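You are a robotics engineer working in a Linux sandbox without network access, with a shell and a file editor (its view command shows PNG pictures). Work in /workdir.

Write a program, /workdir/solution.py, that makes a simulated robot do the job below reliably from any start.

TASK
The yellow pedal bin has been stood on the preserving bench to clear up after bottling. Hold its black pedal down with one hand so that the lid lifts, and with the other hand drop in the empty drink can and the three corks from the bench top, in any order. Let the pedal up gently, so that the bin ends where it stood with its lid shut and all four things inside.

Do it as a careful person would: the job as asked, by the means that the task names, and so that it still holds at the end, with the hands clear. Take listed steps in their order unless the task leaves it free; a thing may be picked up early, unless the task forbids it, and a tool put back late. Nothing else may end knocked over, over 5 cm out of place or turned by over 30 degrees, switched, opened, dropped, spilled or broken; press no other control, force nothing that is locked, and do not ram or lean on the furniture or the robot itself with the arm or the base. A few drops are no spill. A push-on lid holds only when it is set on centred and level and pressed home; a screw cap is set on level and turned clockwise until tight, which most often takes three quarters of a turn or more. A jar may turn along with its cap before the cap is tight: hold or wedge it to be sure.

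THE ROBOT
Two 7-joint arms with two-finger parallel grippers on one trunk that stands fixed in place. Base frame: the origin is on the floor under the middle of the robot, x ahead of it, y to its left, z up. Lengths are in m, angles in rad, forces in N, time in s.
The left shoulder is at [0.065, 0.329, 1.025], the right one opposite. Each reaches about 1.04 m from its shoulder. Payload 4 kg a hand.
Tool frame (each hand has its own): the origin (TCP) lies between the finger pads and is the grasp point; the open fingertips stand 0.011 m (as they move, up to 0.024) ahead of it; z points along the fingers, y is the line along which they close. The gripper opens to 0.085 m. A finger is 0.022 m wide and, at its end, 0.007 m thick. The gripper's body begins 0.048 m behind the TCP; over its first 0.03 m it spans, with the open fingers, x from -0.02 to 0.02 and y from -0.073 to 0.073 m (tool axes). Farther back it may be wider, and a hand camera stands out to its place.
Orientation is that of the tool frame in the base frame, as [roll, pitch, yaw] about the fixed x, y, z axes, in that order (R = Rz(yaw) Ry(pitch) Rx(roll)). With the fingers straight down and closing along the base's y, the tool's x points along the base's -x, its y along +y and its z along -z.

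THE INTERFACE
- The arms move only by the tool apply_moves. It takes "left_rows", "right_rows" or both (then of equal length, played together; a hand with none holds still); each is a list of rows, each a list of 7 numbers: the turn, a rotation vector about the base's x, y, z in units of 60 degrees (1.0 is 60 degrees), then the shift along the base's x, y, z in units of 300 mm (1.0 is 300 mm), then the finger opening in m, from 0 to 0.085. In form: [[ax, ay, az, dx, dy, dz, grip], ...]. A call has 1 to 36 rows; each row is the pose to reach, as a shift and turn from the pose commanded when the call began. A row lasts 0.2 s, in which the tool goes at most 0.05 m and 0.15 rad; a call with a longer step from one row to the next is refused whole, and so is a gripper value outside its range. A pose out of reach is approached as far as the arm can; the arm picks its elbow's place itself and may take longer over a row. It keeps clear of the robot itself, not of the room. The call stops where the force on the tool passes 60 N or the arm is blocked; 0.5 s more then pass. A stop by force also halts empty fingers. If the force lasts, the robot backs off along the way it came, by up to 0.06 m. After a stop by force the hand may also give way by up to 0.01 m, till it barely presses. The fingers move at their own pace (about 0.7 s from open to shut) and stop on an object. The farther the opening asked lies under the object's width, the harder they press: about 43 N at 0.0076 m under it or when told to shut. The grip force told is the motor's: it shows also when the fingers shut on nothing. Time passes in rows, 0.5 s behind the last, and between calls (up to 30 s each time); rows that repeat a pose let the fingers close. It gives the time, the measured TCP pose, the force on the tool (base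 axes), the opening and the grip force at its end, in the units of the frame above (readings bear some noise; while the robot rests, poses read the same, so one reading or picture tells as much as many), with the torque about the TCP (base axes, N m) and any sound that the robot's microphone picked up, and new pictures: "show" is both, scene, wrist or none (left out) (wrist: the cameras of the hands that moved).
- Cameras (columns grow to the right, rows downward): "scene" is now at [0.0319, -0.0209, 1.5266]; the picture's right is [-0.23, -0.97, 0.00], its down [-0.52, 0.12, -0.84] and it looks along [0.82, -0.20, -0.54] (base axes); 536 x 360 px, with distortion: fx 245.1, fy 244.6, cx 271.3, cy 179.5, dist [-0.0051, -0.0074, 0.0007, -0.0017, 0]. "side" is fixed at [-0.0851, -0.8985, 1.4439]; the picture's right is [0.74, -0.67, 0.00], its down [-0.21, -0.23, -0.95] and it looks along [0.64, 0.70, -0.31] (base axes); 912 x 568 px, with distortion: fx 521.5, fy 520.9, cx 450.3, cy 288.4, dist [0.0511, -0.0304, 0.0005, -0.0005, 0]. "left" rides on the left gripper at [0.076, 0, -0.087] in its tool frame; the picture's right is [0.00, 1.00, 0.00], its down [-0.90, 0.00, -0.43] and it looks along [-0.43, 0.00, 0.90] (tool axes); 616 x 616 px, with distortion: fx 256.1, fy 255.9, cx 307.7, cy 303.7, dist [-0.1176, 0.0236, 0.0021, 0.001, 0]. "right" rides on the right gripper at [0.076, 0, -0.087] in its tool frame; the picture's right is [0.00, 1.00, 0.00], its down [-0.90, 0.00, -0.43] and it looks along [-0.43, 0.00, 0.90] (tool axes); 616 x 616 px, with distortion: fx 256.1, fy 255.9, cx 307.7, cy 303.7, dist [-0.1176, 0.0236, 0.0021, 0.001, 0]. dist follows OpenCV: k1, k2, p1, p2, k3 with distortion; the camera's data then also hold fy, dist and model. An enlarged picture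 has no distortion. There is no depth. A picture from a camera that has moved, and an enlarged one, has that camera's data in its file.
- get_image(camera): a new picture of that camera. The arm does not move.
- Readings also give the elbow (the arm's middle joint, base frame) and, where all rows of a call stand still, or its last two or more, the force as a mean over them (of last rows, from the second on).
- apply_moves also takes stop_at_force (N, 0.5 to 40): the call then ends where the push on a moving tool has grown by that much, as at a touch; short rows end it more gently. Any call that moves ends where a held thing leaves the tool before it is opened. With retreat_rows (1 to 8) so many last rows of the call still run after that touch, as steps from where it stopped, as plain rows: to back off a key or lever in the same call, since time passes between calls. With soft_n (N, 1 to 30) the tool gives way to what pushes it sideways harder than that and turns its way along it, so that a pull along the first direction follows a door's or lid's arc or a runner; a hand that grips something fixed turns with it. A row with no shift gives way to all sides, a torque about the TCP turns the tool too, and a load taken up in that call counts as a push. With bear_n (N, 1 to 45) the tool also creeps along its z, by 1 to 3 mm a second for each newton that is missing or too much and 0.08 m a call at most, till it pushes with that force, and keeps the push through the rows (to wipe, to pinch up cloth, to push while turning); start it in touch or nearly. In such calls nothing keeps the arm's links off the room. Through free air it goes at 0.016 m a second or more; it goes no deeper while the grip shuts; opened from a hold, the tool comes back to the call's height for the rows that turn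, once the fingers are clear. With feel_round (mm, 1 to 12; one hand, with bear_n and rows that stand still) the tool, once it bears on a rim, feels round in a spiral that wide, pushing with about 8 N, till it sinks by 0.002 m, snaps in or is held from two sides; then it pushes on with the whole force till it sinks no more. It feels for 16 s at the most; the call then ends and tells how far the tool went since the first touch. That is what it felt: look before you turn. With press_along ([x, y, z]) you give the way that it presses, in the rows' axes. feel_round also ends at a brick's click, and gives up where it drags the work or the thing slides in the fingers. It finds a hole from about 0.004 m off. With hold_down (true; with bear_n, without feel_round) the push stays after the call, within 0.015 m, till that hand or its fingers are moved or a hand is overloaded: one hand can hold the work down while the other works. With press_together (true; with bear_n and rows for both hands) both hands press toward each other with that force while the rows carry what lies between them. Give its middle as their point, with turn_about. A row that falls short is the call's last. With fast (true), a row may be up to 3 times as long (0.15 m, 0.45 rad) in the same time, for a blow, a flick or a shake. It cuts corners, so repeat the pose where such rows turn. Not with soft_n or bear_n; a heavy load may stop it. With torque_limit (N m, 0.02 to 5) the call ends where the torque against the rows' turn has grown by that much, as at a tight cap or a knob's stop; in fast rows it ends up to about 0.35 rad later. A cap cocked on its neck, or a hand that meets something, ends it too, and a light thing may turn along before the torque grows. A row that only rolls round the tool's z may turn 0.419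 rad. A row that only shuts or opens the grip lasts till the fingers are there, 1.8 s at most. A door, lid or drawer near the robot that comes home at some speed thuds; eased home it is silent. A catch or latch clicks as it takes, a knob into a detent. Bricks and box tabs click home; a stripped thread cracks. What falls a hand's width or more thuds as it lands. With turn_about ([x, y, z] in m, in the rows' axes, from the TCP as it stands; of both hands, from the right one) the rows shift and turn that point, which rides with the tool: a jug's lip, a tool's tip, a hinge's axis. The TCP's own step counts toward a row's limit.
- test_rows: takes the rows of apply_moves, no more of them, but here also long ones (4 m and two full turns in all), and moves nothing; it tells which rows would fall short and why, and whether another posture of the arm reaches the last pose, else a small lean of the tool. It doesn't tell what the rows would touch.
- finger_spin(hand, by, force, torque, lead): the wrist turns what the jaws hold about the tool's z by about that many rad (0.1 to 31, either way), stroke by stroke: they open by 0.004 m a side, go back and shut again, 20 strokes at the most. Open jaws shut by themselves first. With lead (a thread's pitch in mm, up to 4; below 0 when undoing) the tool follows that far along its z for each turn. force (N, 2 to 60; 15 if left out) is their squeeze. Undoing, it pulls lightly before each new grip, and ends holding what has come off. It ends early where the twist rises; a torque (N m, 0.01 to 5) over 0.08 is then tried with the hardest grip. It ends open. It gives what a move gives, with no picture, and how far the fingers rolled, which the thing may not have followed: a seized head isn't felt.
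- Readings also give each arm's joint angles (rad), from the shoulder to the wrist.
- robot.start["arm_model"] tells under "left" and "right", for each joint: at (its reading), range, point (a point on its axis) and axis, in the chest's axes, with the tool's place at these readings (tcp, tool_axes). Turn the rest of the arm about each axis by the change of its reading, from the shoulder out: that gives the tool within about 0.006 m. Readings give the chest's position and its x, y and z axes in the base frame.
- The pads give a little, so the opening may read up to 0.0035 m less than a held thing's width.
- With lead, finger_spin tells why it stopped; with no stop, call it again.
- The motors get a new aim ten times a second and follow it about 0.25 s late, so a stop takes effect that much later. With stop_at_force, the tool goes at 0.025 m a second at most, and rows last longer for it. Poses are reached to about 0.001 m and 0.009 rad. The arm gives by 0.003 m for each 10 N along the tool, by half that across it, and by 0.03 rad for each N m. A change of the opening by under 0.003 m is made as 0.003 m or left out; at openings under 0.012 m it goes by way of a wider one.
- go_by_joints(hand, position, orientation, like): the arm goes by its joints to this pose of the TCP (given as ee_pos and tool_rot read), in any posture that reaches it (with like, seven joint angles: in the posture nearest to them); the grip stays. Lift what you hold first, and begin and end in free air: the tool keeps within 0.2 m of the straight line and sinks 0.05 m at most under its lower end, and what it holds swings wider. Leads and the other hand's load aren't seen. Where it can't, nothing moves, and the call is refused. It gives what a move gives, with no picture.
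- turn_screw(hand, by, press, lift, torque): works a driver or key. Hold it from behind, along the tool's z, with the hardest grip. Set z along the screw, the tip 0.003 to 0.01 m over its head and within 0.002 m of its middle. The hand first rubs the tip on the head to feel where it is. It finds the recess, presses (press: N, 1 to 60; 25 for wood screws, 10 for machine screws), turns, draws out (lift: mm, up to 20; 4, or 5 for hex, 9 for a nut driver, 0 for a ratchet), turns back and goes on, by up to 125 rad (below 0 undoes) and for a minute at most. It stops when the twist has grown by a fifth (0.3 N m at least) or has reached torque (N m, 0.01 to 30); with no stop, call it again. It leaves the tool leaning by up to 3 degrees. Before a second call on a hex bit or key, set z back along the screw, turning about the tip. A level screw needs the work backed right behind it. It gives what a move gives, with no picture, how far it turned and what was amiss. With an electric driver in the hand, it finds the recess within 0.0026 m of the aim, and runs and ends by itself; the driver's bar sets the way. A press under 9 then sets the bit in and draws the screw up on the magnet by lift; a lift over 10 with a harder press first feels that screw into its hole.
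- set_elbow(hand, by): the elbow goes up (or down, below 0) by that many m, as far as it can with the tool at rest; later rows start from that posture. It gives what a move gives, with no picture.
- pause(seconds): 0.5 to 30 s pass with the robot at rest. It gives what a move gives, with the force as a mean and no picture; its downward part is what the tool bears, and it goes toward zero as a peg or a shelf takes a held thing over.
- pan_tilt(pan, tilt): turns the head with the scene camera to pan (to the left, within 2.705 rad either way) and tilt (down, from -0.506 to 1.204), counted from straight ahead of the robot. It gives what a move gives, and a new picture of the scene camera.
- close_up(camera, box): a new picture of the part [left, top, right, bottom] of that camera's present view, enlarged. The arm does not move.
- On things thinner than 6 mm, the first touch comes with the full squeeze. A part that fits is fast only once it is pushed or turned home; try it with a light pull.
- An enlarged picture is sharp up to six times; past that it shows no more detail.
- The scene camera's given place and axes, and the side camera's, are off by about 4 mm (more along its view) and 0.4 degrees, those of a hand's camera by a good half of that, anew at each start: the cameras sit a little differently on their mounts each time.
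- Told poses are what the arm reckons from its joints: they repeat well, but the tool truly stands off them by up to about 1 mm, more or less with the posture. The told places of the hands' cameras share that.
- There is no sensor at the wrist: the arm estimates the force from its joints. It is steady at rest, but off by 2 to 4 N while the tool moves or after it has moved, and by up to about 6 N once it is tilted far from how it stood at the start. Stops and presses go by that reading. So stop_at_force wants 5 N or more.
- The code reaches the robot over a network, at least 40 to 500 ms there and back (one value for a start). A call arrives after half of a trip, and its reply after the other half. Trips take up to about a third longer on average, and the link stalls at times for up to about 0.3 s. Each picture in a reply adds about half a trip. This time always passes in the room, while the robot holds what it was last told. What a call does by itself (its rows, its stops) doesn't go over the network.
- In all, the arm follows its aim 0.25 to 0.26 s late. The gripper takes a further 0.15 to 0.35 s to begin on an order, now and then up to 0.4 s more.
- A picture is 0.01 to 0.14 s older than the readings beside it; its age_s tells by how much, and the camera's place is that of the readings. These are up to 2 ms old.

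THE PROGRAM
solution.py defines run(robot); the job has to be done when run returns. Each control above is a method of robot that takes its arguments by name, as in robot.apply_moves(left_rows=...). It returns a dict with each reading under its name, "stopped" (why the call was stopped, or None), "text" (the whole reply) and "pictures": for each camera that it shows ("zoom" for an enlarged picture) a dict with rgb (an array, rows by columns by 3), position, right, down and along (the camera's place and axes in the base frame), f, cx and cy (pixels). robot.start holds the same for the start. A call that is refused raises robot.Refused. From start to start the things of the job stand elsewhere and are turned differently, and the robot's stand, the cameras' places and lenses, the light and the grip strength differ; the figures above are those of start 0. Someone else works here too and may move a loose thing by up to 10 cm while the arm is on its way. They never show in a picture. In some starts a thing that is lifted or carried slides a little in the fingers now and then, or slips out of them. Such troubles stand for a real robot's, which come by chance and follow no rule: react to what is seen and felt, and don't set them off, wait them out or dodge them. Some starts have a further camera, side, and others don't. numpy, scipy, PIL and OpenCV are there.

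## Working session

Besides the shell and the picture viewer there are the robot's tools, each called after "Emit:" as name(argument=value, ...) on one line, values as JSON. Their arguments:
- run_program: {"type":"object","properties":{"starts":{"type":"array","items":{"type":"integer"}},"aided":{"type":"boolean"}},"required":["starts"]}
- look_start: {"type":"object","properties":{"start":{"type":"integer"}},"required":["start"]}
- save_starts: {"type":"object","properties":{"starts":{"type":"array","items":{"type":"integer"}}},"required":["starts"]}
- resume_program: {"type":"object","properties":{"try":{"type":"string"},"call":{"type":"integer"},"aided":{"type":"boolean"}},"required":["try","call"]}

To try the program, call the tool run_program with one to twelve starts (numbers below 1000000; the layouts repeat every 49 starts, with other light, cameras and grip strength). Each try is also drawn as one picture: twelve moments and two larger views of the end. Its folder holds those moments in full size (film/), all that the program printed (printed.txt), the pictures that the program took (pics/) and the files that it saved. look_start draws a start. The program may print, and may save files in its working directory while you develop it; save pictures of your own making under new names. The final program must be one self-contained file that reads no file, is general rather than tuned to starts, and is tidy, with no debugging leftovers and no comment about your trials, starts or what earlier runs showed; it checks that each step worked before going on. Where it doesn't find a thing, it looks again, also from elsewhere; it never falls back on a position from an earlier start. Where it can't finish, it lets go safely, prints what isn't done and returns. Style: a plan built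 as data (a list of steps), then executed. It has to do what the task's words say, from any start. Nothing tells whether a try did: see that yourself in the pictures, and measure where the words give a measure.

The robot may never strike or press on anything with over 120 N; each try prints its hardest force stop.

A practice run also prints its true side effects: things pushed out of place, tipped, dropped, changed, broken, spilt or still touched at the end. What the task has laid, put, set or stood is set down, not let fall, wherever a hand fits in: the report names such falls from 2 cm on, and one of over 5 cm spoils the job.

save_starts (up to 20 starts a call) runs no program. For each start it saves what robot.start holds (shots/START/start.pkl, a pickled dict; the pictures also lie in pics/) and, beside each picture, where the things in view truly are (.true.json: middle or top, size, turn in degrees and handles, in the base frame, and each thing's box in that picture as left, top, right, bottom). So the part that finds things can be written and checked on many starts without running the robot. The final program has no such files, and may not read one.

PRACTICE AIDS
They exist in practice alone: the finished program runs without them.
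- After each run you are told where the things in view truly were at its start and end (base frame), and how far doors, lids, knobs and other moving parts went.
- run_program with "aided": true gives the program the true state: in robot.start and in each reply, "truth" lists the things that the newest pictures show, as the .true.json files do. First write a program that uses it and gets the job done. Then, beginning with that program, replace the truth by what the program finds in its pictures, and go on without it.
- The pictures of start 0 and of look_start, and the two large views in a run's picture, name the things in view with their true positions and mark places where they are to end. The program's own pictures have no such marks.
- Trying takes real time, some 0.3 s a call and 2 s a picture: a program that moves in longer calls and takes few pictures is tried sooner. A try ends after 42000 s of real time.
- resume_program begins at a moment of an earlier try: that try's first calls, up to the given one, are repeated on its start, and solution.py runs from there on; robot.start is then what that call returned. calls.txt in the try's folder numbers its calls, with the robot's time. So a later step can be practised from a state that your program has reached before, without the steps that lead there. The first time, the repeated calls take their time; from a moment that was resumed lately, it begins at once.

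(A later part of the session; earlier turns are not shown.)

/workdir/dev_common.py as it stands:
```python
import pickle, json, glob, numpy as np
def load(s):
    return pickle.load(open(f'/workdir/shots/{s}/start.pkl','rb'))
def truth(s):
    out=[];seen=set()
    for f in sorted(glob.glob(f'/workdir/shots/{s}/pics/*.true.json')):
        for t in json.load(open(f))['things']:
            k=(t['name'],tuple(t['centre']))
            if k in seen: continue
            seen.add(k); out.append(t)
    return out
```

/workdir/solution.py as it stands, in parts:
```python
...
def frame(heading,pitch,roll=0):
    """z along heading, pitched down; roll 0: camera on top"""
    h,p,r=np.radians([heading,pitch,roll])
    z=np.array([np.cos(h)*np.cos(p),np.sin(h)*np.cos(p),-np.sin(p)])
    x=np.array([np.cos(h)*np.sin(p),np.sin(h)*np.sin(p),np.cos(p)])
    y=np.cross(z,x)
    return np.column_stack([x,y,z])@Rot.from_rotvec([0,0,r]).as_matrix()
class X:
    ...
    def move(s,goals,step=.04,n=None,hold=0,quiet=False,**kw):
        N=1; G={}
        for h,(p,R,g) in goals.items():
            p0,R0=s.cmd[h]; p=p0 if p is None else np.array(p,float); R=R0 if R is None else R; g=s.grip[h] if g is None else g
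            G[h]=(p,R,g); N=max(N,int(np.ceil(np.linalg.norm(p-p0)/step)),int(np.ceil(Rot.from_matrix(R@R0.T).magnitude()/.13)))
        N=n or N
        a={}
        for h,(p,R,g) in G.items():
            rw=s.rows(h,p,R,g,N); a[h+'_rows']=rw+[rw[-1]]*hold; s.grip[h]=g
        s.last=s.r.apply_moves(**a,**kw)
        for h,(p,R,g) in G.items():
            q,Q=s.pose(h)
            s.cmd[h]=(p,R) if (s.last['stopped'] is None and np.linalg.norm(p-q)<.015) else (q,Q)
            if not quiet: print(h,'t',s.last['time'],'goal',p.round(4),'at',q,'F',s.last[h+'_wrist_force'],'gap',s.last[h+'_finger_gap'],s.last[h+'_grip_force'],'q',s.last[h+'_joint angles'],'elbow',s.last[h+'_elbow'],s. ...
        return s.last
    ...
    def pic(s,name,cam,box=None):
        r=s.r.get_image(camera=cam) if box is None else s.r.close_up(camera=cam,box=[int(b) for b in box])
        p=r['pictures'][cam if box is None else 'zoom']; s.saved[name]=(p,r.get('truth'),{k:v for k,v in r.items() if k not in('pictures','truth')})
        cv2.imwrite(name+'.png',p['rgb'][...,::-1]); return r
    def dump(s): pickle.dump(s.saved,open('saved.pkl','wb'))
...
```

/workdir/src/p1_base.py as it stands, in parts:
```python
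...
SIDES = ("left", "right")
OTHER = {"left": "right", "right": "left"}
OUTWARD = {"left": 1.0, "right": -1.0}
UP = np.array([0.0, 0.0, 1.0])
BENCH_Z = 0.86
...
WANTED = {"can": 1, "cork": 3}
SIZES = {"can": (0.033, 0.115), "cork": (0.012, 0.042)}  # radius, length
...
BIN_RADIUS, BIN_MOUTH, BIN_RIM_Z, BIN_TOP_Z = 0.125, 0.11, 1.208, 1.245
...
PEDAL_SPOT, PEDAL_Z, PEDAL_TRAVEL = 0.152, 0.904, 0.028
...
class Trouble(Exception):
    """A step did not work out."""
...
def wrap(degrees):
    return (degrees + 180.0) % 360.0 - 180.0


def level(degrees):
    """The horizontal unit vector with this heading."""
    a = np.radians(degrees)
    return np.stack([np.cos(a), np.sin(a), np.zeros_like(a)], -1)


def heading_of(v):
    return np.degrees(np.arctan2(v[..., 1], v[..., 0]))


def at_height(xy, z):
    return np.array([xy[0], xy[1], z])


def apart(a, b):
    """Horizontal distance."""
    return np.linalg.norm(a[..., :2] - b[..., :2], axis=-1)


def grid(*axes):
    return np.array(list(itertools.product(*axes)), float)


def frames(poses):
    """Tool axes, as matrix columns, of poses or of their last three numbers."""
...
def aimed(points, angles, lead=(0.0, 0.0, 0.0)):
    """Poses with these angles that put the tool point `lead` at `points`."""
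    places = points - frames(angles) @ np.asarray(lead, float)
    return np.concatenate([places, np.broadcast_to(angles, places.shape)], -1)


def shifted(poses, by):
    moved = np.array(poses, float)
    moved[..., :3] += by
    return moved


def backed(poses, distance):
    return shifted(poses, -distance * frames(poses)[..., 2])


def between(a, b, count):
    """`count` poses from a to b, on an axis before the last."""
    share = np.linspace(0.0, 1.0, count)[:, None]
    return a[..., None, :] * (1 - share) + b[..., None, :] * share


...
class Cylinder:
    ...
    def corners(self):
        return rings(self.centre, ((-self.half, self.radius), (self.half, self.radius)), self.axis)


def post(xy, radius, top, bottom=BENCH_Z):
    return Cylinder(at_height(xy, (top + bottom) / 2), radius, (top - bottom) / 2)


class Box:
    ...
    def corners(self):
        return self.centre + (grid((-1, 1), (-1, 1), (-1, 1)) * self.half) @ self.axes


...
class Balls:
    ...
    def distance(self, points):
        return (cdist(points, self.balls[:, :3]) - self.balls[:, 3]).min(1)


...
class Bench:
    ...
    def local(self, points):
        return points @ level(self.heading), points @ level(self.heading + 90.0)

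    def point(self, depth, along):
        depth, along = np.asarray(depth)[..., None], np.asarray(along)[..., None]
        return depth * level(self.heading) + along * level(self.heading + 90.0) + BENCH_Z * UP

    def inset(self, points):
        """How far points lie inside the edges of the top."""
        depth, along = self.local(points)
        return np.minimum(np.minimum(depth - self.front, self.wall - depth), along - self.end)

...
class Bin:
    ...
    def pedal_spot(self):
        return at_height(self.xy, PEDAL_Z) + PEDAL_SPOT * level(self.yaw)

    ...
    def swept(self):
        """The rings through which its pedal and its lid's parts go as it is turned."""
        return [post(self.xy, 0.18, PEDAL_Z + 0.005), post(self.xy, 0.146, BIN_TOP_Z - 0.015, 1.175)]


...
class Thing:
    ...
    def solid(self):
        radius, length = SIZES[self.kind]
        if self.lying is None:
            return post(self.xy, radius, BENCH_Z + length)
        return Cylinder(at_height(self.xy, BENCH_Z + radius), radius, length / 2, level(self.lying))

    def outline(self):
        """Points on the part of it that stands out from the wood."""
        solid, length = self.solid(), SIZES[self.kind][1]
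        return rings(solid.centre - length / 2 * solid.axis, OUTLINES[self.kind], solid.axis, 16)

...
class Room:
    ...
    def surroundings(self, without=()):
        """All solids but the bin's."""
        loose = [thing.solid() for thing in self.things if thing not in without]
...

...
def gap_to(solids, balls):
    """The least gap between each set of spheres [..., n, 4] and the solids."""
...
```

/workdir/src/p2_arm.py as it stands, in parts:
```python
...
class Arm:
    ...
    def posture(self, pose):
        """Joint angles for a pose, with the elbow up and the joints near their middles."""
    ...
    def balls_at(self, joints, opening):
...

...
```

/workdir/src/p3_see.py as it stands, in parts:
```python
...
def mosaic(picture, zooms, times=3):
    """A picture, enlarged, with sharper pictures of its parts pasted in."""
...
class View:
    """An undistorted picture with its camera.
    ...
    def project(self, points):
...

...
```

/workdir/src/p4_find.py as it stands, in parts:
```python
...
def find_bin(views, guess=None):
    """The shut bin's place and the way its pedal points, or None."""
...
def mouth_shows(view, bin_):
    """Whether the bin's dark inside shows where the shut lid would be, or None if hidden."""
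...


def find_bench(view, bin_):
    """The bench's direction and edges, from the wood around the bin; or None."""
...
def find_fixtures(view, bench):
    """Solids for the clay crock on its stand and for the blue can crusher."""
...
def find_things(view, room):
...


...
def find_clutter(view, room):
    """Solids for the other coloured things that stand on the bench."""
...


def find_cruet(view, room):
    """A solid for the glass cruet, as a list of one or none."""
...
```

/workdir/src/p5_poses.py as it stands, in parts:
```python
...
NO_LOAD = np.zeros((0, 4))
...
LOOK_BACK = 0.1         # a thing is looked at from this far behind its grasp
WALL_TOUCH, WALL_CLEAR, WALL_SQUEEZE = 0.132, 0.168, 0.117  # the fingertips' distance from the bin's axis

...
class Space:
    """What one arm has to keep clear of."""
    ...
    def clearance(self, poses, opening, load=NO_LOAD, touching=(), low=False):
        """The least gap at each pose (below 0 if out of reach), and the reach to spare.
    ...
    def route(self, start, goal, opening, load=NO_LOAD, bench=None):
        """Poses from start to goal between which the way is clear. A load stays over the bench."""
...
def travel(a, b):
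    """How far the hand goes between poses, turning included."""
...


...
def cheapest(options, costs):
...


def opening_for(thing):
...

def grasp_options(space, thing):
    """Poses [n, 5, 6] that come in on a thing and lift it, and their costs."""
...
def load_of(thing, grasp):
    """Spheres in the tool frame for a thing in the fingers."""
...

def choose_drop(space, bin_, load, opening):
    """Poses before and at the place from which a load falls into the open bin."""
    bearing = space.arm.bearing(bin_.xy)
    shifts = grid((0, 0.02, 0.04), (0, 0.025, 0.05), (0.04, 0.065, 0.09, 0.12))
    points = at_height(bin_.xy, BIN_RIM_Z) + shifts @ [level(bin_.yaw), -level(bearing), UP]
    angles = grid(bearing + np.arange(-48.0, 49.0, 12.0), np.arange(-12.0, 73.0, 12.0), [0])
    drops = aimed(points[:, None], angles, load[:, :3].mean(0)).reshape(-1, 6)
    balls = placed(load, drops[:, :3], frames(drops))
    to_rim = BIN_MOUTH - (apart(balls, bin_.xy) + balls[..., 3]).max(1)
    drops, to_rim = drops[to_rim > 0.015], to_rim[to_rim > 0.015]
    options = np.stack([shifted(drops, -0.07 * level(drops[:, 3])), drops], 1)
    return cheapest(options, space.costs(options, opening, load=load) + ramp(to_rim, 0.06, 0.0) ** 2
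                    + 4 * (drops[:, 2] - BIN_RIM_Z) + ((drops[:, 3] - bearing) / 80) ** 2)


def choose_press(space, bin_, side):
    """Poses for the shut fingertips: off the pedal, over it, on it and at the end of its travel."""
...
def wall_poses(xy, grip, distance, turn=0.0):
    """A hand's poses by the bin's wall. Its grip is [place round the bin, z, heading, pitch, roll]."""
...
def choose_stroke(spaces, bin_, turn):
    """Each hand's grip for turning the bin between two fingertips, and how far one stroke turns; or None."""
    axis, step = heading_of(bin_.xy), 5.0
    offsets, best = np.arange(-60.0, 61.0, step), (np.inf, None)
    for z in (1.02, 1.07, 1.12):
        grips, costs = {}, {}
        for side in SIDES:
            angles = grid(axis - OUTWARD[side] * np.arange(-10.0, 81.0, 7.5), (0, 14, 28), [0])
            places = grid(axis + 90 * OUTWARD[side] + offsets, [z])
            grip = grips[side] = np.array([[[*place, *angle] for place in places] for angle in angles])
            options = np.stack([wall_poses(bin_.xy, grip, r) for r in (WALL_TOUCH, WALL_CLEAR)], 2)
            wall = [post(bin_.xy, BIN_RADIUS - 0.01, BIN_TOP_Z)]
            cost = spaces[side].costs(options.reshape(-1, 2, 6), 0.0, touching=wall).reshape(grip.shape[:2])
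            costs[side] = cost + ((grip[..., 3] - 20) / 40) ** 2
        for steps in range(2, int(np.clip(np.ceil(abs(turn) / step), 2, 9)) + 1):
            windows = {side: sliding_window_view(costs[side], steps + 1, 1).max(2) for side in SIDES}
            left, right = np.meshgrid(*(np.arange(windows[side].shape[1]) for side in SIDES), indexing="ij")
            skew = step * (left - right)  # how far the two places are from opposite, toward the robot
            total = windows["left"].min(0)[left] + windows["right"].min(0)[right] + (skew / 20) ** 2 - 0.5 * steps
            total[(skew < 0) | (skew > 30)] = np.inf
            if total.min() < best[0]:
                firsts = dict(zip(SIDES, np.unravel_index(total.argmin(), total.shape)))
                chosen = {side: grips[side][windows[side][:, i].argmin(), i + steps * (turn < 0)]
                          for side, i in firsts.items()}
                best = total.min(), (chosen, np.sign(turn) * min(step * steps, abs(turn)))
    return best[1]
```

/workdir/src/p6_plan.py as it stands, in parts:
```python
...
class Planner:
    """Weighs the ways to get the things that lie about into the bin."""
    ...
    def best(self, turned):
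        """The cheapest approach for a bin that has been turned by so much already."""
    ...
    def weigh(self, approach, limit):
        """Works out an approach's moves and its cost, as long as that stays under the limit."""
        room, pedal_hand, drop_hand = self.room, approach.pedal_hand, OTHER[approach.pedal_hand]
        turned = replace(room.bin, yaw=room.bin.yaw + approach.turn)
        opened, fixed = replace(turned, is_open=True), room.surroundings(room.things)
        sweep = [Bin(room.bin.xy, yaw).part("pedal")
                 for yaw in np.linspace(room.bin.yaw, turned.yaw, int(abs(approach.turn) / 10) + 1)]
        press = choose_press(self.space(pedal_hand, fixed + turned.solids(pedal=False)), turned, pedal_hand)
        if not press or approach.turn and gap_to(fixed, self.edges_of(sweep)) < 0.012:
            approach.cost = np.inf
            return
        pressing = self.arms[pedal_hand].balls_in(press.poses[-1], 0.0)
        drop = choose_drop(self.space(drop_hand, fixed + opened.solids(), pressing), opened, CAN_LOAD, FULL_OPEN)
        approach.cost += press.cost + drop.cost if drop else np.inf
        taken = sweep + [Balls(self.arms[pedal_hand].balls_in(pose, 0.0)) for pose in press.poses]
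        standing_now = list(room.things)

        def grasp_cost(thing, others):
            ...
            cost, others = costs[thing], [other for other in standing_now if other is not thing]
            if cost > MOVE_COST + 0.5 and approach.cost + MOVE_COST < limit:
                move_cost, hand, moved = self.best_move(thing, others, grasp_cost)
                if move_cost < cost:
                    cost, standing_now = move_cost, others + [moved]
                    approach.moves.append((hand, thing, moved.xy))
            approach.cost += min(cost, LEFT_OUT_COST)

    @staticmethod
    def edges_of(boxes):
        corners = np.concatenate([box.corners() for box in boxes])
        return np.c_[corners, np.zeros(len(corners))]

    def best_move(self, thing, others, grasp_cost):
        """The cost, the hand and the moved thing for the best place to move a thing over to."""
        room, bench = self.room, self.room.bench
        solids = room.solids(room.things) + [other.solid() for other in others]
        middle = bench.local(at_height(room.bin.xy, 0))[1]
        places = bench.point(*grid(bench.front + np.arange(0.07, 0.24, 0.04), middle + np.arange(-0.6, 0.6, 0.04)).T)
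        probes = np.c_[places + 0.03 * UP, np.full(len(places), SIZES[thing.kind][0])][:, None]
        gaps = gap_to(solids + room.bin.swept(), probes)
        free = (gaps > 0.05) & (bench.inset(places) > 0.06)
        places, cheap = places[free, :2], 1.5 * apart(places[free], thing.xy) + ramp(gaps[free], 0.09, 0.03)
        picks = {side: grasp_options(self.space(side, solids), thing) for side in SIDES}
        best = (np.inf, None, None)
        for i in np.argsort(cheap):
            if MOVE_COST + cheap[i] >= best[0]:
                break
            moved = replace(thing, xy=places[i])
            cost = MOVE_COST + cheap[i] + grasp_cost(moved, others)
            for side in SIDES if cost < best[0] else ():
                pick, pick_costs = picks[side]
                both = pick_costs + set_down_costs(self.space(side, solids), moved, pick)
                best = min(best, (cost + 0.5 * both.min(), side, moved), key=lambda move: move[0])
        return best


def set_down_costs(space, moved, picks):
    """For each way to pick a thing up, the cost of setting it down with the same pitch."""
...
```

```bash
cd /workdir; python3 - <<'E'
p='/workdir/src/p6_plan.py'; s=open(p).read()
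s=s.replace('''        press = choose_press(self.space(pedal_hand, fixed + turned.solids(pedal=False)), turned, pedal_hand)
        if not press or approach.turn and gap_to(fixed, self.edges_of(sweep)) < 0.012:
''','''        gaps = gap_to(fixed, np.array([np.c_[pedal.corners(), np.zeros(8)] for pedal in sweep]))
        press = choose_press(self.space(pedal_hand, fixed + turned.solids(pedal=False)), turned, pedal_hand)
        if not press or gaps.min() < min(0.012, gaps[0] - 0.003):
''')
a=s.index('    @staticmethod\n    def edges_of'); b=s.index('    def best_move')
s=s[:a]+s[b:]
open(p,'w').write(s)
E
cat > src/p7_body.py <<'E'


# ---------------------------------------------------------------- the robot

FREE, LADEN, NEAR = 0.035, 0.025, 0.012  # metres per row
HEAD_TILT = 0.66
BENCH_TILES = [[u, v, u + 180, v + 120] for v in (65, 178) for u in (0, 178, 356)]


class Body:
    """Moves the robot in terms of poses, and keeps its latest readings."""

    def __init__(self, robot):
        self.robot, self.state = robot, dict(robot.start)
        self.arms = {side: Arm(robot.start, side) for side in SIDES}
        self.angles = {}
        self.opening = {side: FULL_OPEN for side in SIDES}

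    def call(self, control, **arguments):
        try:
            reply = getattr(self.robot, control)(**arguments)
        except self.robot.Refused as refusal:
            raise Trouble(f"{control} was refused: {refusal}") from refusal
        self.state.update(reply)
        return reply

    def read(self, side, name):
        return np.array(self.state[f"{side}_{name}"], float)

    def place(self, side):
        return self.read(side, "ee_pos")

    def pose(self, side):
        return np.r_[self.place(side), self.angles[side]]

    def balls(self, side):
        return self.arms[side].balls_at(self.read(side, "joint angles"), float(self.read(side, "finger_gap")))

    def holds(self, side):
        return self.read(side, "grip_force") > 3.0 and self.read(side, "finger_gap") > 0.012

    def play(self, shifts, turns=None, **options):
        """Plays rows of shifts and turns from the pose commanded last. Tells whether they were cut short."""
        rows = {}
        for side, shift in shifts.items():
            turn = turns[side] if turns else np.zeros_like(shift)
            grip = np.full(len(shift), self.opening[side])
            rows[f"{side}_rows"] = np.c_[turn / (np.pi / 3), shift / 0.3, grip].tolist()
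        return bool(self.call("apply_moves", **rows, **options)["stopped"])

    def nudge(self, shifts, step, **options):
        """Shifts one hand or both from where they are commanded to be, also when they press on something."""
        count = int(max(np.linalg.norm(shift) for shift in shifts.values()) / step) + 1
        shares = np.linspace(0, 1, count + 1)[1:, None]
        return self.play({side: shares * shift for side, shift in shifts.items()}, **options)

    def grip(self, side, opening):
        self.opening[side] = opening
        self.play({side: np.zeros((2, 3))})

    def follow(self, side, way, step, **options):
        """Moves a hand along poses, from where it is. Tells whether it got to the last one."""
        way = np.array([self.pose(side), *way])
        rows = np.concatenate([between(a, b, 2 + int(max(np.linalg.norm(b[:3] - a[:3]) / step,
                                                         np.linalg.norm(b[3:] - a[3:]) / (4.0 + 40 * step))))[1:]
                               for a, b in zip(way, way[1:])])
        for chunk in np.array_split(rows, -(-len(rows) // 28)):
            now = Rotation.from_euler("xyz", self.read(side, "tool_rot"))
            turns = (Rotation.from_matrix(frames(chunk)) * now.inv()).as_rotvec()
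            passed = np.concatenate([[self.pose(side)], chunk])
            stopped = self.play({side: chunk[:, :3] - self.place(side)}, {side: turns}, **options)
            now = Rotation.from_euler("xyz", self.read(side, "tool_rot"))
            misses = (np.linalg.norm(passed[:, :3] - self.place(side), axis=1)
                      + 0.1 * (Rotation.from_matrix(frames(passed)) * now.inv()).magnitude())
            arrived = misses[-1] < 0.015 and not stopped
            self.angles[side] = passed[-1 if arrived else misses.argmin(), 3:]
            if not arrived:
                return False
        return True

    def take_posture(self, side, pose):
        """Goes to a pose by the joints, into the posture in which the arm is worked."""
        self.call("go_by_joints", hand=side, position=pose[:3].tolist(),
                  orientation=Rotation.from_matrix(frames(pose)).as_euler("xyz").tolist(),
                  like=self.arms[side].posture(pose).tolist())
        self.angles[side] = pose[3:]

    def all_balls(self):
        return np.concatenate([self.balls(side) for side in SIDES])

    def hand_view(self, side):
        picture = self.call("get_image", camera=side)["pictures"][side]
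        balls = self.all_balls()
        beside_camera = np.linalg.norm(balls[:, :3] - picture["position"], axis=1) < balls[:, 3] + 0.03
        return View(picture, balls[~beside_camera], on_hand=True)

    def head_view(self, pan, boxes=(), around=None):
        """A view of the head camera, made sharp in some boxes or around a solid."""
        picture = self.call("pan_tilt", pan=float(np.radians(pan)), tilt=HEAD_TILT)["pictures"]["scene"]
        if around is not None:
            uv = View(picture, NO_LOAD).project(around.corners())
            boxes = [np.clip([uv.min(0) - 4, uv.max(0) + 4], 0, picture["rgb"].shape[1::-1]).astype(int).ravel().tolist()]
        zooms = [self.call("close_up", camera="scene", box=box)["pictures"]["zoom"] for box in boxes]
        return View(mosaic(picture, zooms) if zooms else picture, self.all_balls())
E
cat > src/p8_job.py <<'E'


# ---------------------------------------------------------------- the steps

TRIES = 3
TURN_TOLERANCE = 4.0


class Job:
    """The steps of the job, and what is known of its state."""

    def __init__(self, robot):
        self.body, self.room = Body(robot), Room()
        self.parks = {}
        self.to_do = dict(WANTED)
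        self.home, self.turned = None, 0.0   # where the bin stood, and how far it is turned from there
        self.pedal_hand, self.pedal_top = None, None
        self.balky = []                      # things that could not be fetched with the pedal held

    # Getting about.

    def space(self, side, solids=None, without=()):
        solids = self.room.solids(without) if solids is None else solids
        return Space(self.body.arms[side], solids, self.body.balls(OTHER[side]))

    def go(self, side, pose, load=NO_LOAD, without=()):
        """Takes a hand to a pose by a clear way."""
        body = self.body
        for _ in range(TRIES):
            way = self.space(side, without=without).route(body.pose(side), pose, body.opening[side], load,
                                                          self.room.bench)
            if body.follow(side, way[1:], LADEN if len(load) else FREE):
                return
            if len(load) and not body.holds(side):
                raise Trouble("a thing slipped out of the fingers")
        raise Trouble(f"the {side} arm did not get to where it was sent")

    def park(self, *sides):
        for side in sides or SIDES:
            if travel(self.body.pose(side), self.parks[side]) > 0.02:
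                self.go(side, self.parks[side])

    def get_ready(self):
        """Draws both hands in to their shoulders, out of the head camera's way, with the elbows up."""
        body = self.body
        bin_ = find_bin([View(body.state["pictures"]["scene"], body.all_balls())])
        ahead = heading_of(bin_.xy) if bin_ else np.degrees(body.state["head pan, tilt"][0])
        for side in SIDES:
            heading = ahead + 55.0 * OUTWARD[side]
            place = at_height(body.arms[side].shoulder, 1.14) + 0.26 * level(heading)
            self.parks[side] = np.r_[place, heading, 90.0, 0.0]
        body.nudge({side: self.parks[side][:3] - body.place(side) for side in SIDES}, FREE)
        for side in SIDES:
            body.take_posture(side, self.parks[side])
        for pan in ahead + np.array([0.0, -30.0, 30.0]):
            view = body.head_view(pan)
            self.room.bin = find_bin([view])
            self.room.bench = self.room.bin and find_bench(view, self.room.bin)
            if self.room.bench:
                return
        raise Trouble("the bin is not to be seen on the bench")

    # Looking.

    def missing(self):
        return sum(self.to_do.values()) - len(self.room.things)

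    def note_bin(self, views, touched=False):
        """Measures the bin again. If someone else has moved it, that is its place from now on."""
        old = self.room.bin
        new = find_bin(views, old)
        if new is None:
            raise Trouble("the bin is not to be seen")
        if self.home is None or not touched and apart(new.xy, old.xy) > 0.03:
            self.home, self.turned = new.xy, self.turned if self.home is not None else 0.0
        elif touched or self.turned:
            self.turned += wrap(new.yaw - old.yaw)
        self.room.bin = new

    def note_things(self, view):
        """Brings the things that a view shows up to date, and returns them."""
        found, shown = find_things(view, self.room), []
        for kind, count in self.to_do.items():
            known, new = ([thing for thing in things if thing.kind == kind] for things in (self.room.things, found))
            gaps = np.array([[apart(a.xy, b.xy) for b in new] for a in known]).reshape(len(known), len(new))
            pairs = {j: known[i] for i, j in zip(*linear_sum_assignment(np.sqrt(gaps)))
                     if gaps[i, j] < 0.15 or len(known) >= count and not view.on_hand}
            for j, thing in enumerate(new):
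                if j in pairs:
                    pairs[j].xy, pairs[j].lying = thing.xy, thing.lying
                    shown.append(pairs[j])
                elif len(known) < count:
                    known.append(thing)
                    self.room.things.append(thing)
                    shown.append(thing)
        self.room.cruet = find_cruet(view, self.room) or self.room.cruet
        return shown

    def survey(self):
        """Finds everything on the bench, looking again from elsewhere for what is missing."""
        body, room = self.body, self.room
        self.park()
        view = body.head_view(room.bench.heading + 3.0, BENCH_TILES)
        self.note_bin([view])
        room.bench = find_bench(view, room.bin) or room.bench
        room.fixtures = find_fixtures(view, room.bench)
        room.clutter, room.things = [], []
        self.note_things(view)
        room.clutter = find_clutter(view, room)
        for pan in (25.0, -25.0):
            if self.missing():
                self.note_things(body.head_view(room.bench.heading + pan, BENCH_TILES))
        self.search(SIDES, self.missing)

    def search(self, sides, unfound):
        """Passes the hand cameras over the bench as long as something is not found."""
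        bench = self.room.bench
        for side in sides:
            arm = self.body.arms[side]
            middle = bench.local(arm.shoulder)[1]
            for depth, along in grid((0.1, 0.38), (0.0, 0.25, -0.25, 0.5)):
                spot = bench.point(bench.front + depth, middle + along * OUTWARD[side])
                pose = choose_look(self.space(side), spot, self.body.opening[side])
                if unfound() and pose and bench.inset(spot) > 0:
                    self.go(side, pose.poses[0])
                    self.note_things(self.body.hand_view(side))
            self.park(side)

    def look_at_bin(self, sides, touched=False):
        bin_ = self.room.bin
        views = [self.body.head_view(heading_of(bin_.xy), around=post(bin_.xy, 0.2, BIN_TOP_Z))]
        self.note_bin(views + [self.body.hand_view(side) for side in sides], touched)

    def lid_is_up(self):
        bin_ = self.room.bin
        return mouth_shows(self.body.head_view(heading_of(bin_.xy)), bin_)

    # Handling things.

    def choose_grasp(self, side, thing, place=None):
        space = self.space(side, without=[thing])
        options, costs = grasp_options(space, thing)
        if place is not None:
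            costs = costs + set_down_costs(space, replace(thing, xy=place), options)
        choice = cheapest(options, costs + 1.5 * travel(options[:, 0], self.body.pose(side)))
        if not choice:
            raise Trouble(f"the {side} hand cannot get at a {thing.kind}")
        return choice.poses

    def find_again(self, side, thing):
        """Looks for a thing that is not where it was thought to be."""
        body, room = self.body, self.room
        pose = choose_look(self.space(side), at_height(thing.xy, BENCH_Z), body.opening[side])
        if pose:
            self.go(side, pose.poses[0], without=[thing])
            if thing in self.note_things(body.hand_view(side)):
                return
        self.park(side)
        if thing not in self.note_things(body.head_view(room.bench.heading + 3.0, BENCH_TILES)):
            room.things.remove(thing)
            raise Trouble(f"a {thing.kind} is not to be seen")

    def line_up(self, side, thing, place):
        """Brings the open fingers in line with a thing, as seen from there. Returns the grasp's poses."""
        for _ in range(2 * TRIES):
            poses, thought = self.choose_grasp(side, thing, place), replace(thing)
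            self.body.opening[side] = opening_for(thing)
            self.go(side, poses[0])
            if thing not in self.note_things(self.body.hand_view(side)):
                self.find_again(side, thing)
            elif thing.is_like(thought):
                poses = shifted(poses, at_height(thing.xy - thought.xy, 0.0))
                if self.space(side, without=[thing]).clearance(poses, opening_for(thing), low=True)[0].min() > 0:
                    return poses
        raise Trouble(f"the {side} hand could not be lined up with a {thing.kind}")

    def pick_up(self, side, thing, place=None):
        """Takes a thing off the bench. Returns the grasp, and the load in the tool frame."""
        body = self.body
        for _ in range(TRIES):
            look, high, near, grasp, lift = self.line_up(side, thing, place)
            if body.follow(side, [high, near], NEAR) and body.follow(side, [grasp], NEAR, stop_at_force=12):
                body.grip(side, 2 * SIZES[thing.kind][0] - SQUEEZE[thing.kind])
                if body.holds(side) and body.follow(side, [lift], NEAR) and body.holds(side):
                    return grasp, load_of(thing, grasp)
            body.grip(side, opening_for(thing))
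            body.follow(side, [look], NEAR)
        raise Trouble(f"a {thing.kind} could not be picked up")

    def carry(self, side, thing, pose, load):
        """Carries a thing to a pose. Tells whether it is still in the fingers."""
        try:
            self.go(side, pose, load, without=[thing])
        except Trouble:
            if self.body.holds(side):
                raise
        if not self.body.holds(side):
            thing.xy = self.body.place(side)[:2]
            self.body.grip(side, opening_for(thing))
            self.find_again(side, thing)
            return False
        return True

    def set_down(self, side, thing, grasp, load, place):
        """Sets a held thing down as it stood. Tells whether it was kept hold of until then."""
        body, space = self.body, self.space(side, without=[thing])
        options, costs = grasp_options(space, replace(thing, xy=place))
        costs = np.where(options[:, 0, 4] == grasp[4], costs + ((options[:, 0, 3] - grasp[3]) / 120) ** 2, np.inf)
        look, _, _, rest, lift = options[np.argmin(costs)]
        if not self.carry(side, thing, lift, load):
            return False
        body.follow(side, [shifted(rest, 0.02 * UP)], NEAR)
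        body.follow(side, [rest], NEAR, stop_at_force=6)
        body.grip(side, opening_for(thing))
        thing.xy = place
        body.follow(side, [look], NEAR)
        if thing not in self.note_things(body.hand_view(side)):
            self.find_again(side, thing)
        return True

    def move_over(self, side, thing, place):
        self.park(OTHER[side])
        for _ in range(TRIES):
            grasp, load = self.pick_up(side, thing, place)
            if self.set_down(side, thing, grasp, load, place):
                return
        raise Trouble(f"a {thing.kind} could not be moved over")

    def drop_in(self, side, thing):
        body = self.body
        for _ in range(TRIES):
            self.check_pedal()
            stood = thing.xy
            grasp, load = self.pick_up(side, thing)
            stood = thing.xy
            drop = choose_drop(self.space(side, without=[thing]), self.room.bin, load, opening_for(thing))
            try:
                if not drop:
                    raise Trouble(f"the {side} hand cannot get over the bin")
                if not all(self.carry(side, thing, pose, load) for pose in drop.poses):
                    continue
                self.check_pedal()
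            except Trouble:
                if body.holds(side):
                    self.set_down(side, thing, grasp, load, stood)
                raise
            body.grip(side, opening_for(thing))
            print("drop:", body.state["text"].splitlines()[-1:], [l for l in body.state["text"].splitlines() if "heard" in l])
            self.room.things.remove(thing)
            self.to_do[thing.kind] -= 1
            body.follow(side, drop.poses[:1], LADEN)
            return
        raise Trouble(f"a {thing.kind} keeps slipping")

    # Handling the bin.

    def turn_bin(self, goal):
        """Turns the bin on its place, stroke by stroke between two fingertips, to an angle from how it stood."""
        body, room = self.body, self.room
        for side in SIDES:
            body.opening[side] = 0.0
        for _ in range(30):
            if abs(goal - self.turned) < TURN_TOLERANCE:
                self.leave_bin()
                return
            solids = room.surroundings() + room.bin.swept()
            spaces = {side: Space(body.arms[side], solids, NO_LOAD) for side in SIDES}
            stroke = choose_stroke(spaces, room.bin, (goal - self.turned) / STROKE_YIELD)
            if not stroke:
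                break
            grips, sweep = stroke
            for side in SIDES:
                self.go(side, wall_poses(room.bin.xy, grips[side], WALL_CLEAR))
            self.stroke(grips, sweep)
            self.look_at_bin(SIDES, touched=True)
            print("stroke", sweep, "turned", self.turned, "off", room.bin.xy - self.home)
        self.leave_bin()
        raise Trouble("the bin could not be turned")

    def stroke(self, grips, sweep):
        body, xy = self.body, self.room.bin.xy
        homeward = np.clip(self.home - xy, -0.015, 0.015)

        def tips(distance, share):
            return {side: wall_poses(xy + share * homeward, grips[side], distance, share * sweep)[:3] for side in SIDES}

        def between_tips(first, second):
            return {side: second[side] - first[side] for side in SIDES}

        body.nudge({side: tips(WALL_SQUEEZE, 0)[side] - body.place(side) for side in SIDES}, 0.004)
        print("squeeze", [body.read(side, "wrist_force") for side in SIDES])
        arc = [between_tips(tips(WALL_SQUEEZE, 0), tips(WALL_SQUEEZE, share))
               for share in np.linspace(0, 1, int(abs(sweep) / 2.5) + 3)[1:]]
        body.play({side: np.array([shifts[side] for shifts in arc]) for side in SIDES})
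        print("arc", [body.read(side, "wrist_force") for side in SIDES])
        body.nudge(between_tips(tips(WALL_SQUEEZE, 1), tips(WALL_CLEAR, 1)), 0.006)

    def leave_bin(self):
        self.park()

    def press_pedal(self, side):
        """Presses the pedal to the end of its travel, where the hand stays."""
        body, room = self.body, self.room
        self.park(OTHER[side])
        body.opening[side] = 0.0
        for _ in range(TRIES):
            thought = room.bin.pedal_spot()
            press = choose_press(self.space(side, room.surroundings() + room.bin.solids(pedal=False)), room.bin, side)
            if not press:
                raise Trouble(f"the {side} hand cannot get at the pedal")
            self.go(side, press.poses[0])
            self.look_at_bin([side])
            if apart(room.bin.pedal_spot(), thought) > 0.02:
                continue
            off, over, _, _ = shifted(press.poses, room.bin.pedal_spot() - thought)
            body.follow(side, [over], NEAR)
            self.pedal_hand, self.pedal_top = side, over[2] - 0.012
            if body.nudge({side: -0.03 * UP}, 0.002, stop_at_force=5):
                print("touch", body.place(side), over, body.read(side, "wrist_force"))
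                self.bear_down()
                if self.lid_is_up():
                    room.bin.is_open = True
                    return
            self.ease_pedal_up()
        raise Trouble("the lid does not lift")

    def bear_down(self):
        """Lowers the pedal hand in small steps until the pedal gives no more."""
        body, side = self.body, self.pedal_hand
        for _ in range(20):
            before = body.place(side)[2]
            body.nudge({side: -0.005 * UP}, 0.0017)
            now = body.place(side)[2]
            print("press", now, body.read(side, "wrist_force"))
            if before - now < 0.0015 and now < self.pedal_top - 0.6 * PEDAL_TRAVEL:
                break
        self.pedal_bottom = now

    def check_pedal(self):
        print("pedal", self.body.place(self.pedal_hand), self.body.read(self.pedal_hand, "wrist_force"))
        if not self.lid_is_up() and abs(self.body.place(self.pedal_hand)[2] - self.pedal_bottom) > 0.004:
            raise Trouble("the pedal has come up")

    def ease_pedal_up(self):
        """Lets the pedal up so slowly that the lid settles without a thud, and takes the hand away."""
        body, side = self.body, self.pedal_hand
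        if side is None:
            return
        self.park(OTHER[side])
        for _ in range(12):
            if body.place(side)[2] < self.pedal_top + 0.008:
                body.nudge({side: 0.01 * UP}, 0.0003)
                print("ease", body.place(side)[2], body.read(side, "wrist_force"), [l for l in body.state["text"].splitlines() if "heard" in l])
        self.pedal_hand, self.room.bin.is_open = None, False
        body.follow(side, [backed(shifted(body.pose(side), 0.005 * UP), 0.08)], NEAR)
        self.park(side)
        if self.lid_is_up():
            raise Trouble("the lid has not shut")


def build_plan(job):
    """The steps that get the things that lie about into the bin."""
    approach = Planner(job.room, job.body.arms, job.parks, job.balky).best(job.turned)
    print(approach)
    drop_hand = OTHER[approach.pedal_hand]
    order = sorted(job.room.things, key=lambda thing: np.linalg.norm(thing.xy))
    return ([(job.move_over, *move) for move in approach.moves]
            + [(job.turn_bin, job.turned + approach.turn)] * bool(approach.turn)
            + [(job.press_pedal, approach.pedal_hand)]
            + [(job.drop_in, drop_hand, thing) for thing in order]
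            + [(job.ease_pedal_up,)])


def execute(plan):
    """Runs steps in order, and tells whether all of them worked."""
    for step, *arguments in plan:
        try:
            print("step", step.__name__, arguments, step.__self__.body.state["time"])
            step(*arguments)
        except Trouble as trouble:
            print(f"{step.__name__}: {trouble}")
            return False
    return True


def run(robot):
    job = Job(robot)
    if execute([(job.get_ready,)]):
        for _ in range(1):
            if not execute([(job.survey,)]) or not job.room.things:
                break
            if not execute(build_plan(job)):
                execute([(job.ease_pedal_up,)])
        execute([(job.turn_bin, 0.0), (job.park,)])
    print(job.to_do)
E
python3 - <<'E'
p='/workdir/src/p5_poses.py'; s=open(p).read()
s=s.replace('''def choose_drop(''','''def choose_look(space, spot, opening):
    """A pose from which the hand camera sees the bench around a spot."""
    bearing = space.arm.bearing(spot)
    angles = grid(bearing + np.arange(-45.0, 46.0, 15.0), (20, 35, 50, 65, 80), [0])
    options = np.concatenate([aimed(spot, angles, (0, 0, ahead)) for ahead in (0.2, 0.26)])[:, None]
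    return cheapest(options, space.costs(options, opening) + ((options[:, 0, 4] - 70) / 40) ** 2
                    + ((options[:, 0, 3] - bearing) / 80) ** 2)


def choose_drop(''')
s=s.replace('''WALL_TOUCH, WALL_CLEAR''','''SQUEEZE = {"can": 0.004, "cork": 0.006}
STROKE_YIELD = 0.8     # the share of a stroke that the bin follows
WALL_TOUCH, WALL_CLEAR''')
open(p,'w').write(s)
p='/workdir/src/p1_base.py'; s=open(p).read()
s=s.replace('''    def outline(self):''','''    def is_like(self, other):
        """Whether a grasp that was chosen for the other one suits this one, once shifted."""
        if self.lying is None or other.lying is None:
            return self.lying is other.lying and apart(self.xy, other.xy) < 0.02
        return abs(wrap(2 * (self.lying - other.lying))) < 24 and apart(self.xy, other.xy) < 0.02

    def outline(self):''')
s=s.replace('''self.balls[:, 3]).min(1)''','''self.balls[:, 3]).min(1, initial=1.0)''')
open(p,'w').write(s)
E
cat > build.sh <<'E'
#!/bin/bash
# ./build.sh [dev]  -> solution.py (dev: with the call recorder appended)
cd /workdir; cat src/p*.py > solution.py
[ "$1" = dev ] && cat dev/wrap.py >> solution.py
python3 -m py_compile solution.py && wc -l solution.py
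E
chmod +x build.sh
cat > dev/wrap.py <<'E'


import pickle as _pickle, traceback as _tb, time as _time
_run = run
class _Rec:
    def __init__(s, r): s._r, s.start, s.Refused, s.log = r, r.start, r.Refused, []
    def __getattr__(s, name):
        def f(**kw):
            try: out = getattr(s._r, name)(**kw)
            except s._r.Refused as e:
                s.log.append((name, kw, str(e))); raise
            s.log.append((name, kw, out))
            heard = [l for l in out.get('text', '').splitlines() if 'heard' in l]
            if out.get('stopped') or heard: print('   [', len(s.log), name, out.get('time'), out.get('stopped'), heard, ']')
            return out
        return f
def run(robot):
    np.set_printoptions(precision=3, suppress=True, linewidth=200)
    rec = _Rec(robot); t0 = _time.time(); c0 = _time.process_time()
    try: _run(rec)
    except Exception: print(_tb.format_exc())
    print('real', round(_time.time() - t0), 'cpu', round(_time.process_time() - c0), 'calls', len(rec.log))
    _pickle.dump((dict(robot.start), rec.log), open('log.pkl', 'wb'))
E
./build.sh dev; python3 -c "
from dev_common import *
d=load(0); print([k for k in d])"
```

```text
['stopped', 'text', 'time', 'left_ee_pos', 'left_tool_rot', 'left_wrist_force', 'left_moment', 'left_finger_gap', 'left_grip_force', 'left_joint angles', 'left_elbow', 'right_ee_pos', 'right_tool_rot', 'right_wrist_force', 'right_moment', 'right_finger_gap', 'right_grip_force', 'right_joint angles', 'right_elbow', 'chest position', 'chest axes', 'head pan, tilt', 'pictures', 'arm_model']  File "solution.py", line 1018
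    options = np.stack([wall_poses(bin_.xy, grip, r) for r in (SQUEEZE = {"can": 0.004, "cork": 0.006}
                                                               ^^^^^^^^^^^^^^^^^^^^^^^^^^^^^^^^^^^^^^^
SyntaxError: invalid syntax. Maybe you meant '==' or ':=' instead of '='?
```

```bash
cd /workdir; python3 - <<'E'
p='/workdir/src/p5_poses.py'; s=open(p).read()
s=s.replace('''(SQUEEZE = {"can": 0.004, "cork": 0.006}
STROKE_YIELD = 0.8     # the share of a stroke that the bin follows
WALL_TOUCH''','(WALL_TOUCH')
open(p,'w').write(s)
E
./build.sh dev; wc -l src/*
```

```text
1665 solution.py
  302 src/p1_base.py
  115 src/p2_arm.py
  204 src/p3_see.py
  205 src/p4_find.py
  207 src/p5_poses.py
  110 src/p6_plan.py
  104 src/p7_body.py
  395 src/p8_job.py
 1642 total
```

Emit:
run_program(starts=[0])

```text
start 0: the program ran to its end; ended at 173 s after 61 calls; force stops 0; side effects: none; picture: runs/011_start0/film.png
truly, at the start (base frame, m): empty lemonade can middle [0.532, -0.604, 0.917], turned 58.0 degrees; yellow recycling bin middle [0.809, 0.07, 1.032], turned -139.0 degrees; cork middle [0.562, -0.006, 0.881], turned -25.0 degrees; cork middle [0.519, -0.087, 0.881], turned -26.0 degrees; cork middle [0.465, -0.041, 0.881], turned 157.0 degrees; vinegar cruet middle [0.55, 0.231, 0.902], turned -90.0 degrees; lettuce middle [0.55, 0.6, 0.906], turned -90.0 degrees; vinegar crock tap middle [0.765, 0.38, 1.043], turned to 0.0 degrees (shut 0.0, open 90.0); yellow recycling bin pedal middle [0.711, 0.184, 0.899], turned to -0.0 degrees (shut 0.0, open 6.0); tall fridge-freezer fridge door middle [0.401, -1.019, 1.262], turned to 0.0 degrees (shut 0.0, open 112.0)
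truly, at the end (base frame, m): empty lemonade can middle [0.532, -0.604, 0.917], turned 58.0 degrees; yellow recycling bin middle [0.809, 0.07, 1.032], turned -139.0 degrees; cork middle [0.562, -0.006, 0.881], turned -25.0 degrees; cork middle [0.52, -0.089, 0.881], turned -26.0 degrees; cork middle [0.722, 0.037, 0.905], turned 107.0 degrees; lettuce middle [0.55, 0.6, 0.906], turned -90.0 degrees
truly, parts that move: vinegar crock tap turns from 0 (shut) to 90 (open) degrees: 0 at the start, 0 to 0 on the way, 0 at the end; yellow recycling bin pedal turns from 0 (shut) to 6 (open) degrees: -0 at the start, -0 to 6.5 on the way, -0 at the end; tall fridge-freezer fridge door turns from 0 (shut) to 112 (open) degrees: 0 at the start, 0 to 0 on the way, 0 at the end; yellow recycling bin lid turns from 0 (shut) to 94 (open) degrees: -0 at the start, -0 to 68.2 on the way, -0 at the end; empty preserving jar lid turns from 0 (shut) to 115 (open) degrees: -0 at the start, -0 to -0 on the way, -0 at the end; jar of mirabelles clip turns from 0 (shut) to 110 (open) degrees: -0 at the start, -0 to -0 on the way, -0 at the end; jar of cherries clip turns from 0 (shut) to 110 (open) degrees: -0 at the start, -0 to -0 on the way, -0 at the end
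step get_ready [] 0.0
step survey [] 20.4
Approach(turn=np.float64(0.0), pedal_hand='left', cost=np.float64(1.3587635831065887), moves=[])
step press_pedal ['left'] 22.1
   [ 17 apply_moves 38.1 stopped in row 12 (left hand): the force on the tool changed by as much as was asked; the commanded pose now lies on the row's line, as far along as the tool got [] ]
touch [0.705 0.198 0.924] [  0.704   0.198   0.94  -49.695  40.      0.   ] [-1.7  1.9 -0.9]
press 0.9244 [-3.5  3.1  5.6]
press 0.9242 [-5.2  3.9 12.6]
press 0.9193 [-4.6  2.4 13.6]
press 0.9135 [-4.8  2.4 11.5]
   [ 22 apply_moves 44.3 None ['heard: click'] ]
press 0.9072 [-0.9  2.5 10.8]
press 0.9004 [-1.7  2.3  8.4]
press 0.8965 [0.5 1.9 9.1]
press 0.8963 [-3.7  3.4 17.1]
step drop_in ['right', Thing(kind='cork', xy=array([ 0.469, -0.042]), lying=None)] 49.0
pedal [0.705 0.197 0.896] [-3.7  3.3 17.7]
pedal [0.705 0.197 0.896] [-3.1  3.4 17.3]
   [ 37 apply_moves 81.3 None ['heard: thud'] ]
drop: ['heard: thud'] ['heard: thud']
step drop_in ['right', Thing(kind='cork', xy=array([ 0.523, -0.087]), lying=None)] 83.3
pedal [0.705 0.197 0.896] [-2.9  3.5 17.5]
drop_in: there is no clear way for the arm
step ease_pedal_up [] 115.7
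ease 0.8966 [1.8 1.6 3. ] []
ease 0.908 [-2.   2.9  6.3] []
ease 0.9199 [-1.9  2.8  8.4] []
   [ 56 apply_moves 149.7 None ['heard: thud'] ]
ease 0.9248 [0.  2.3 0.1] ['heard: thud']
ease 0.9344 [-1.4  1.5 -1.1] []
ease 0.9441 [ 0.8  0.8 -0.6] []
step turn_bin [0.0] 173.1
step park [] 173.1
{'can': 1, 'cork': 2}
real 348 cpu 23 calls 61
```

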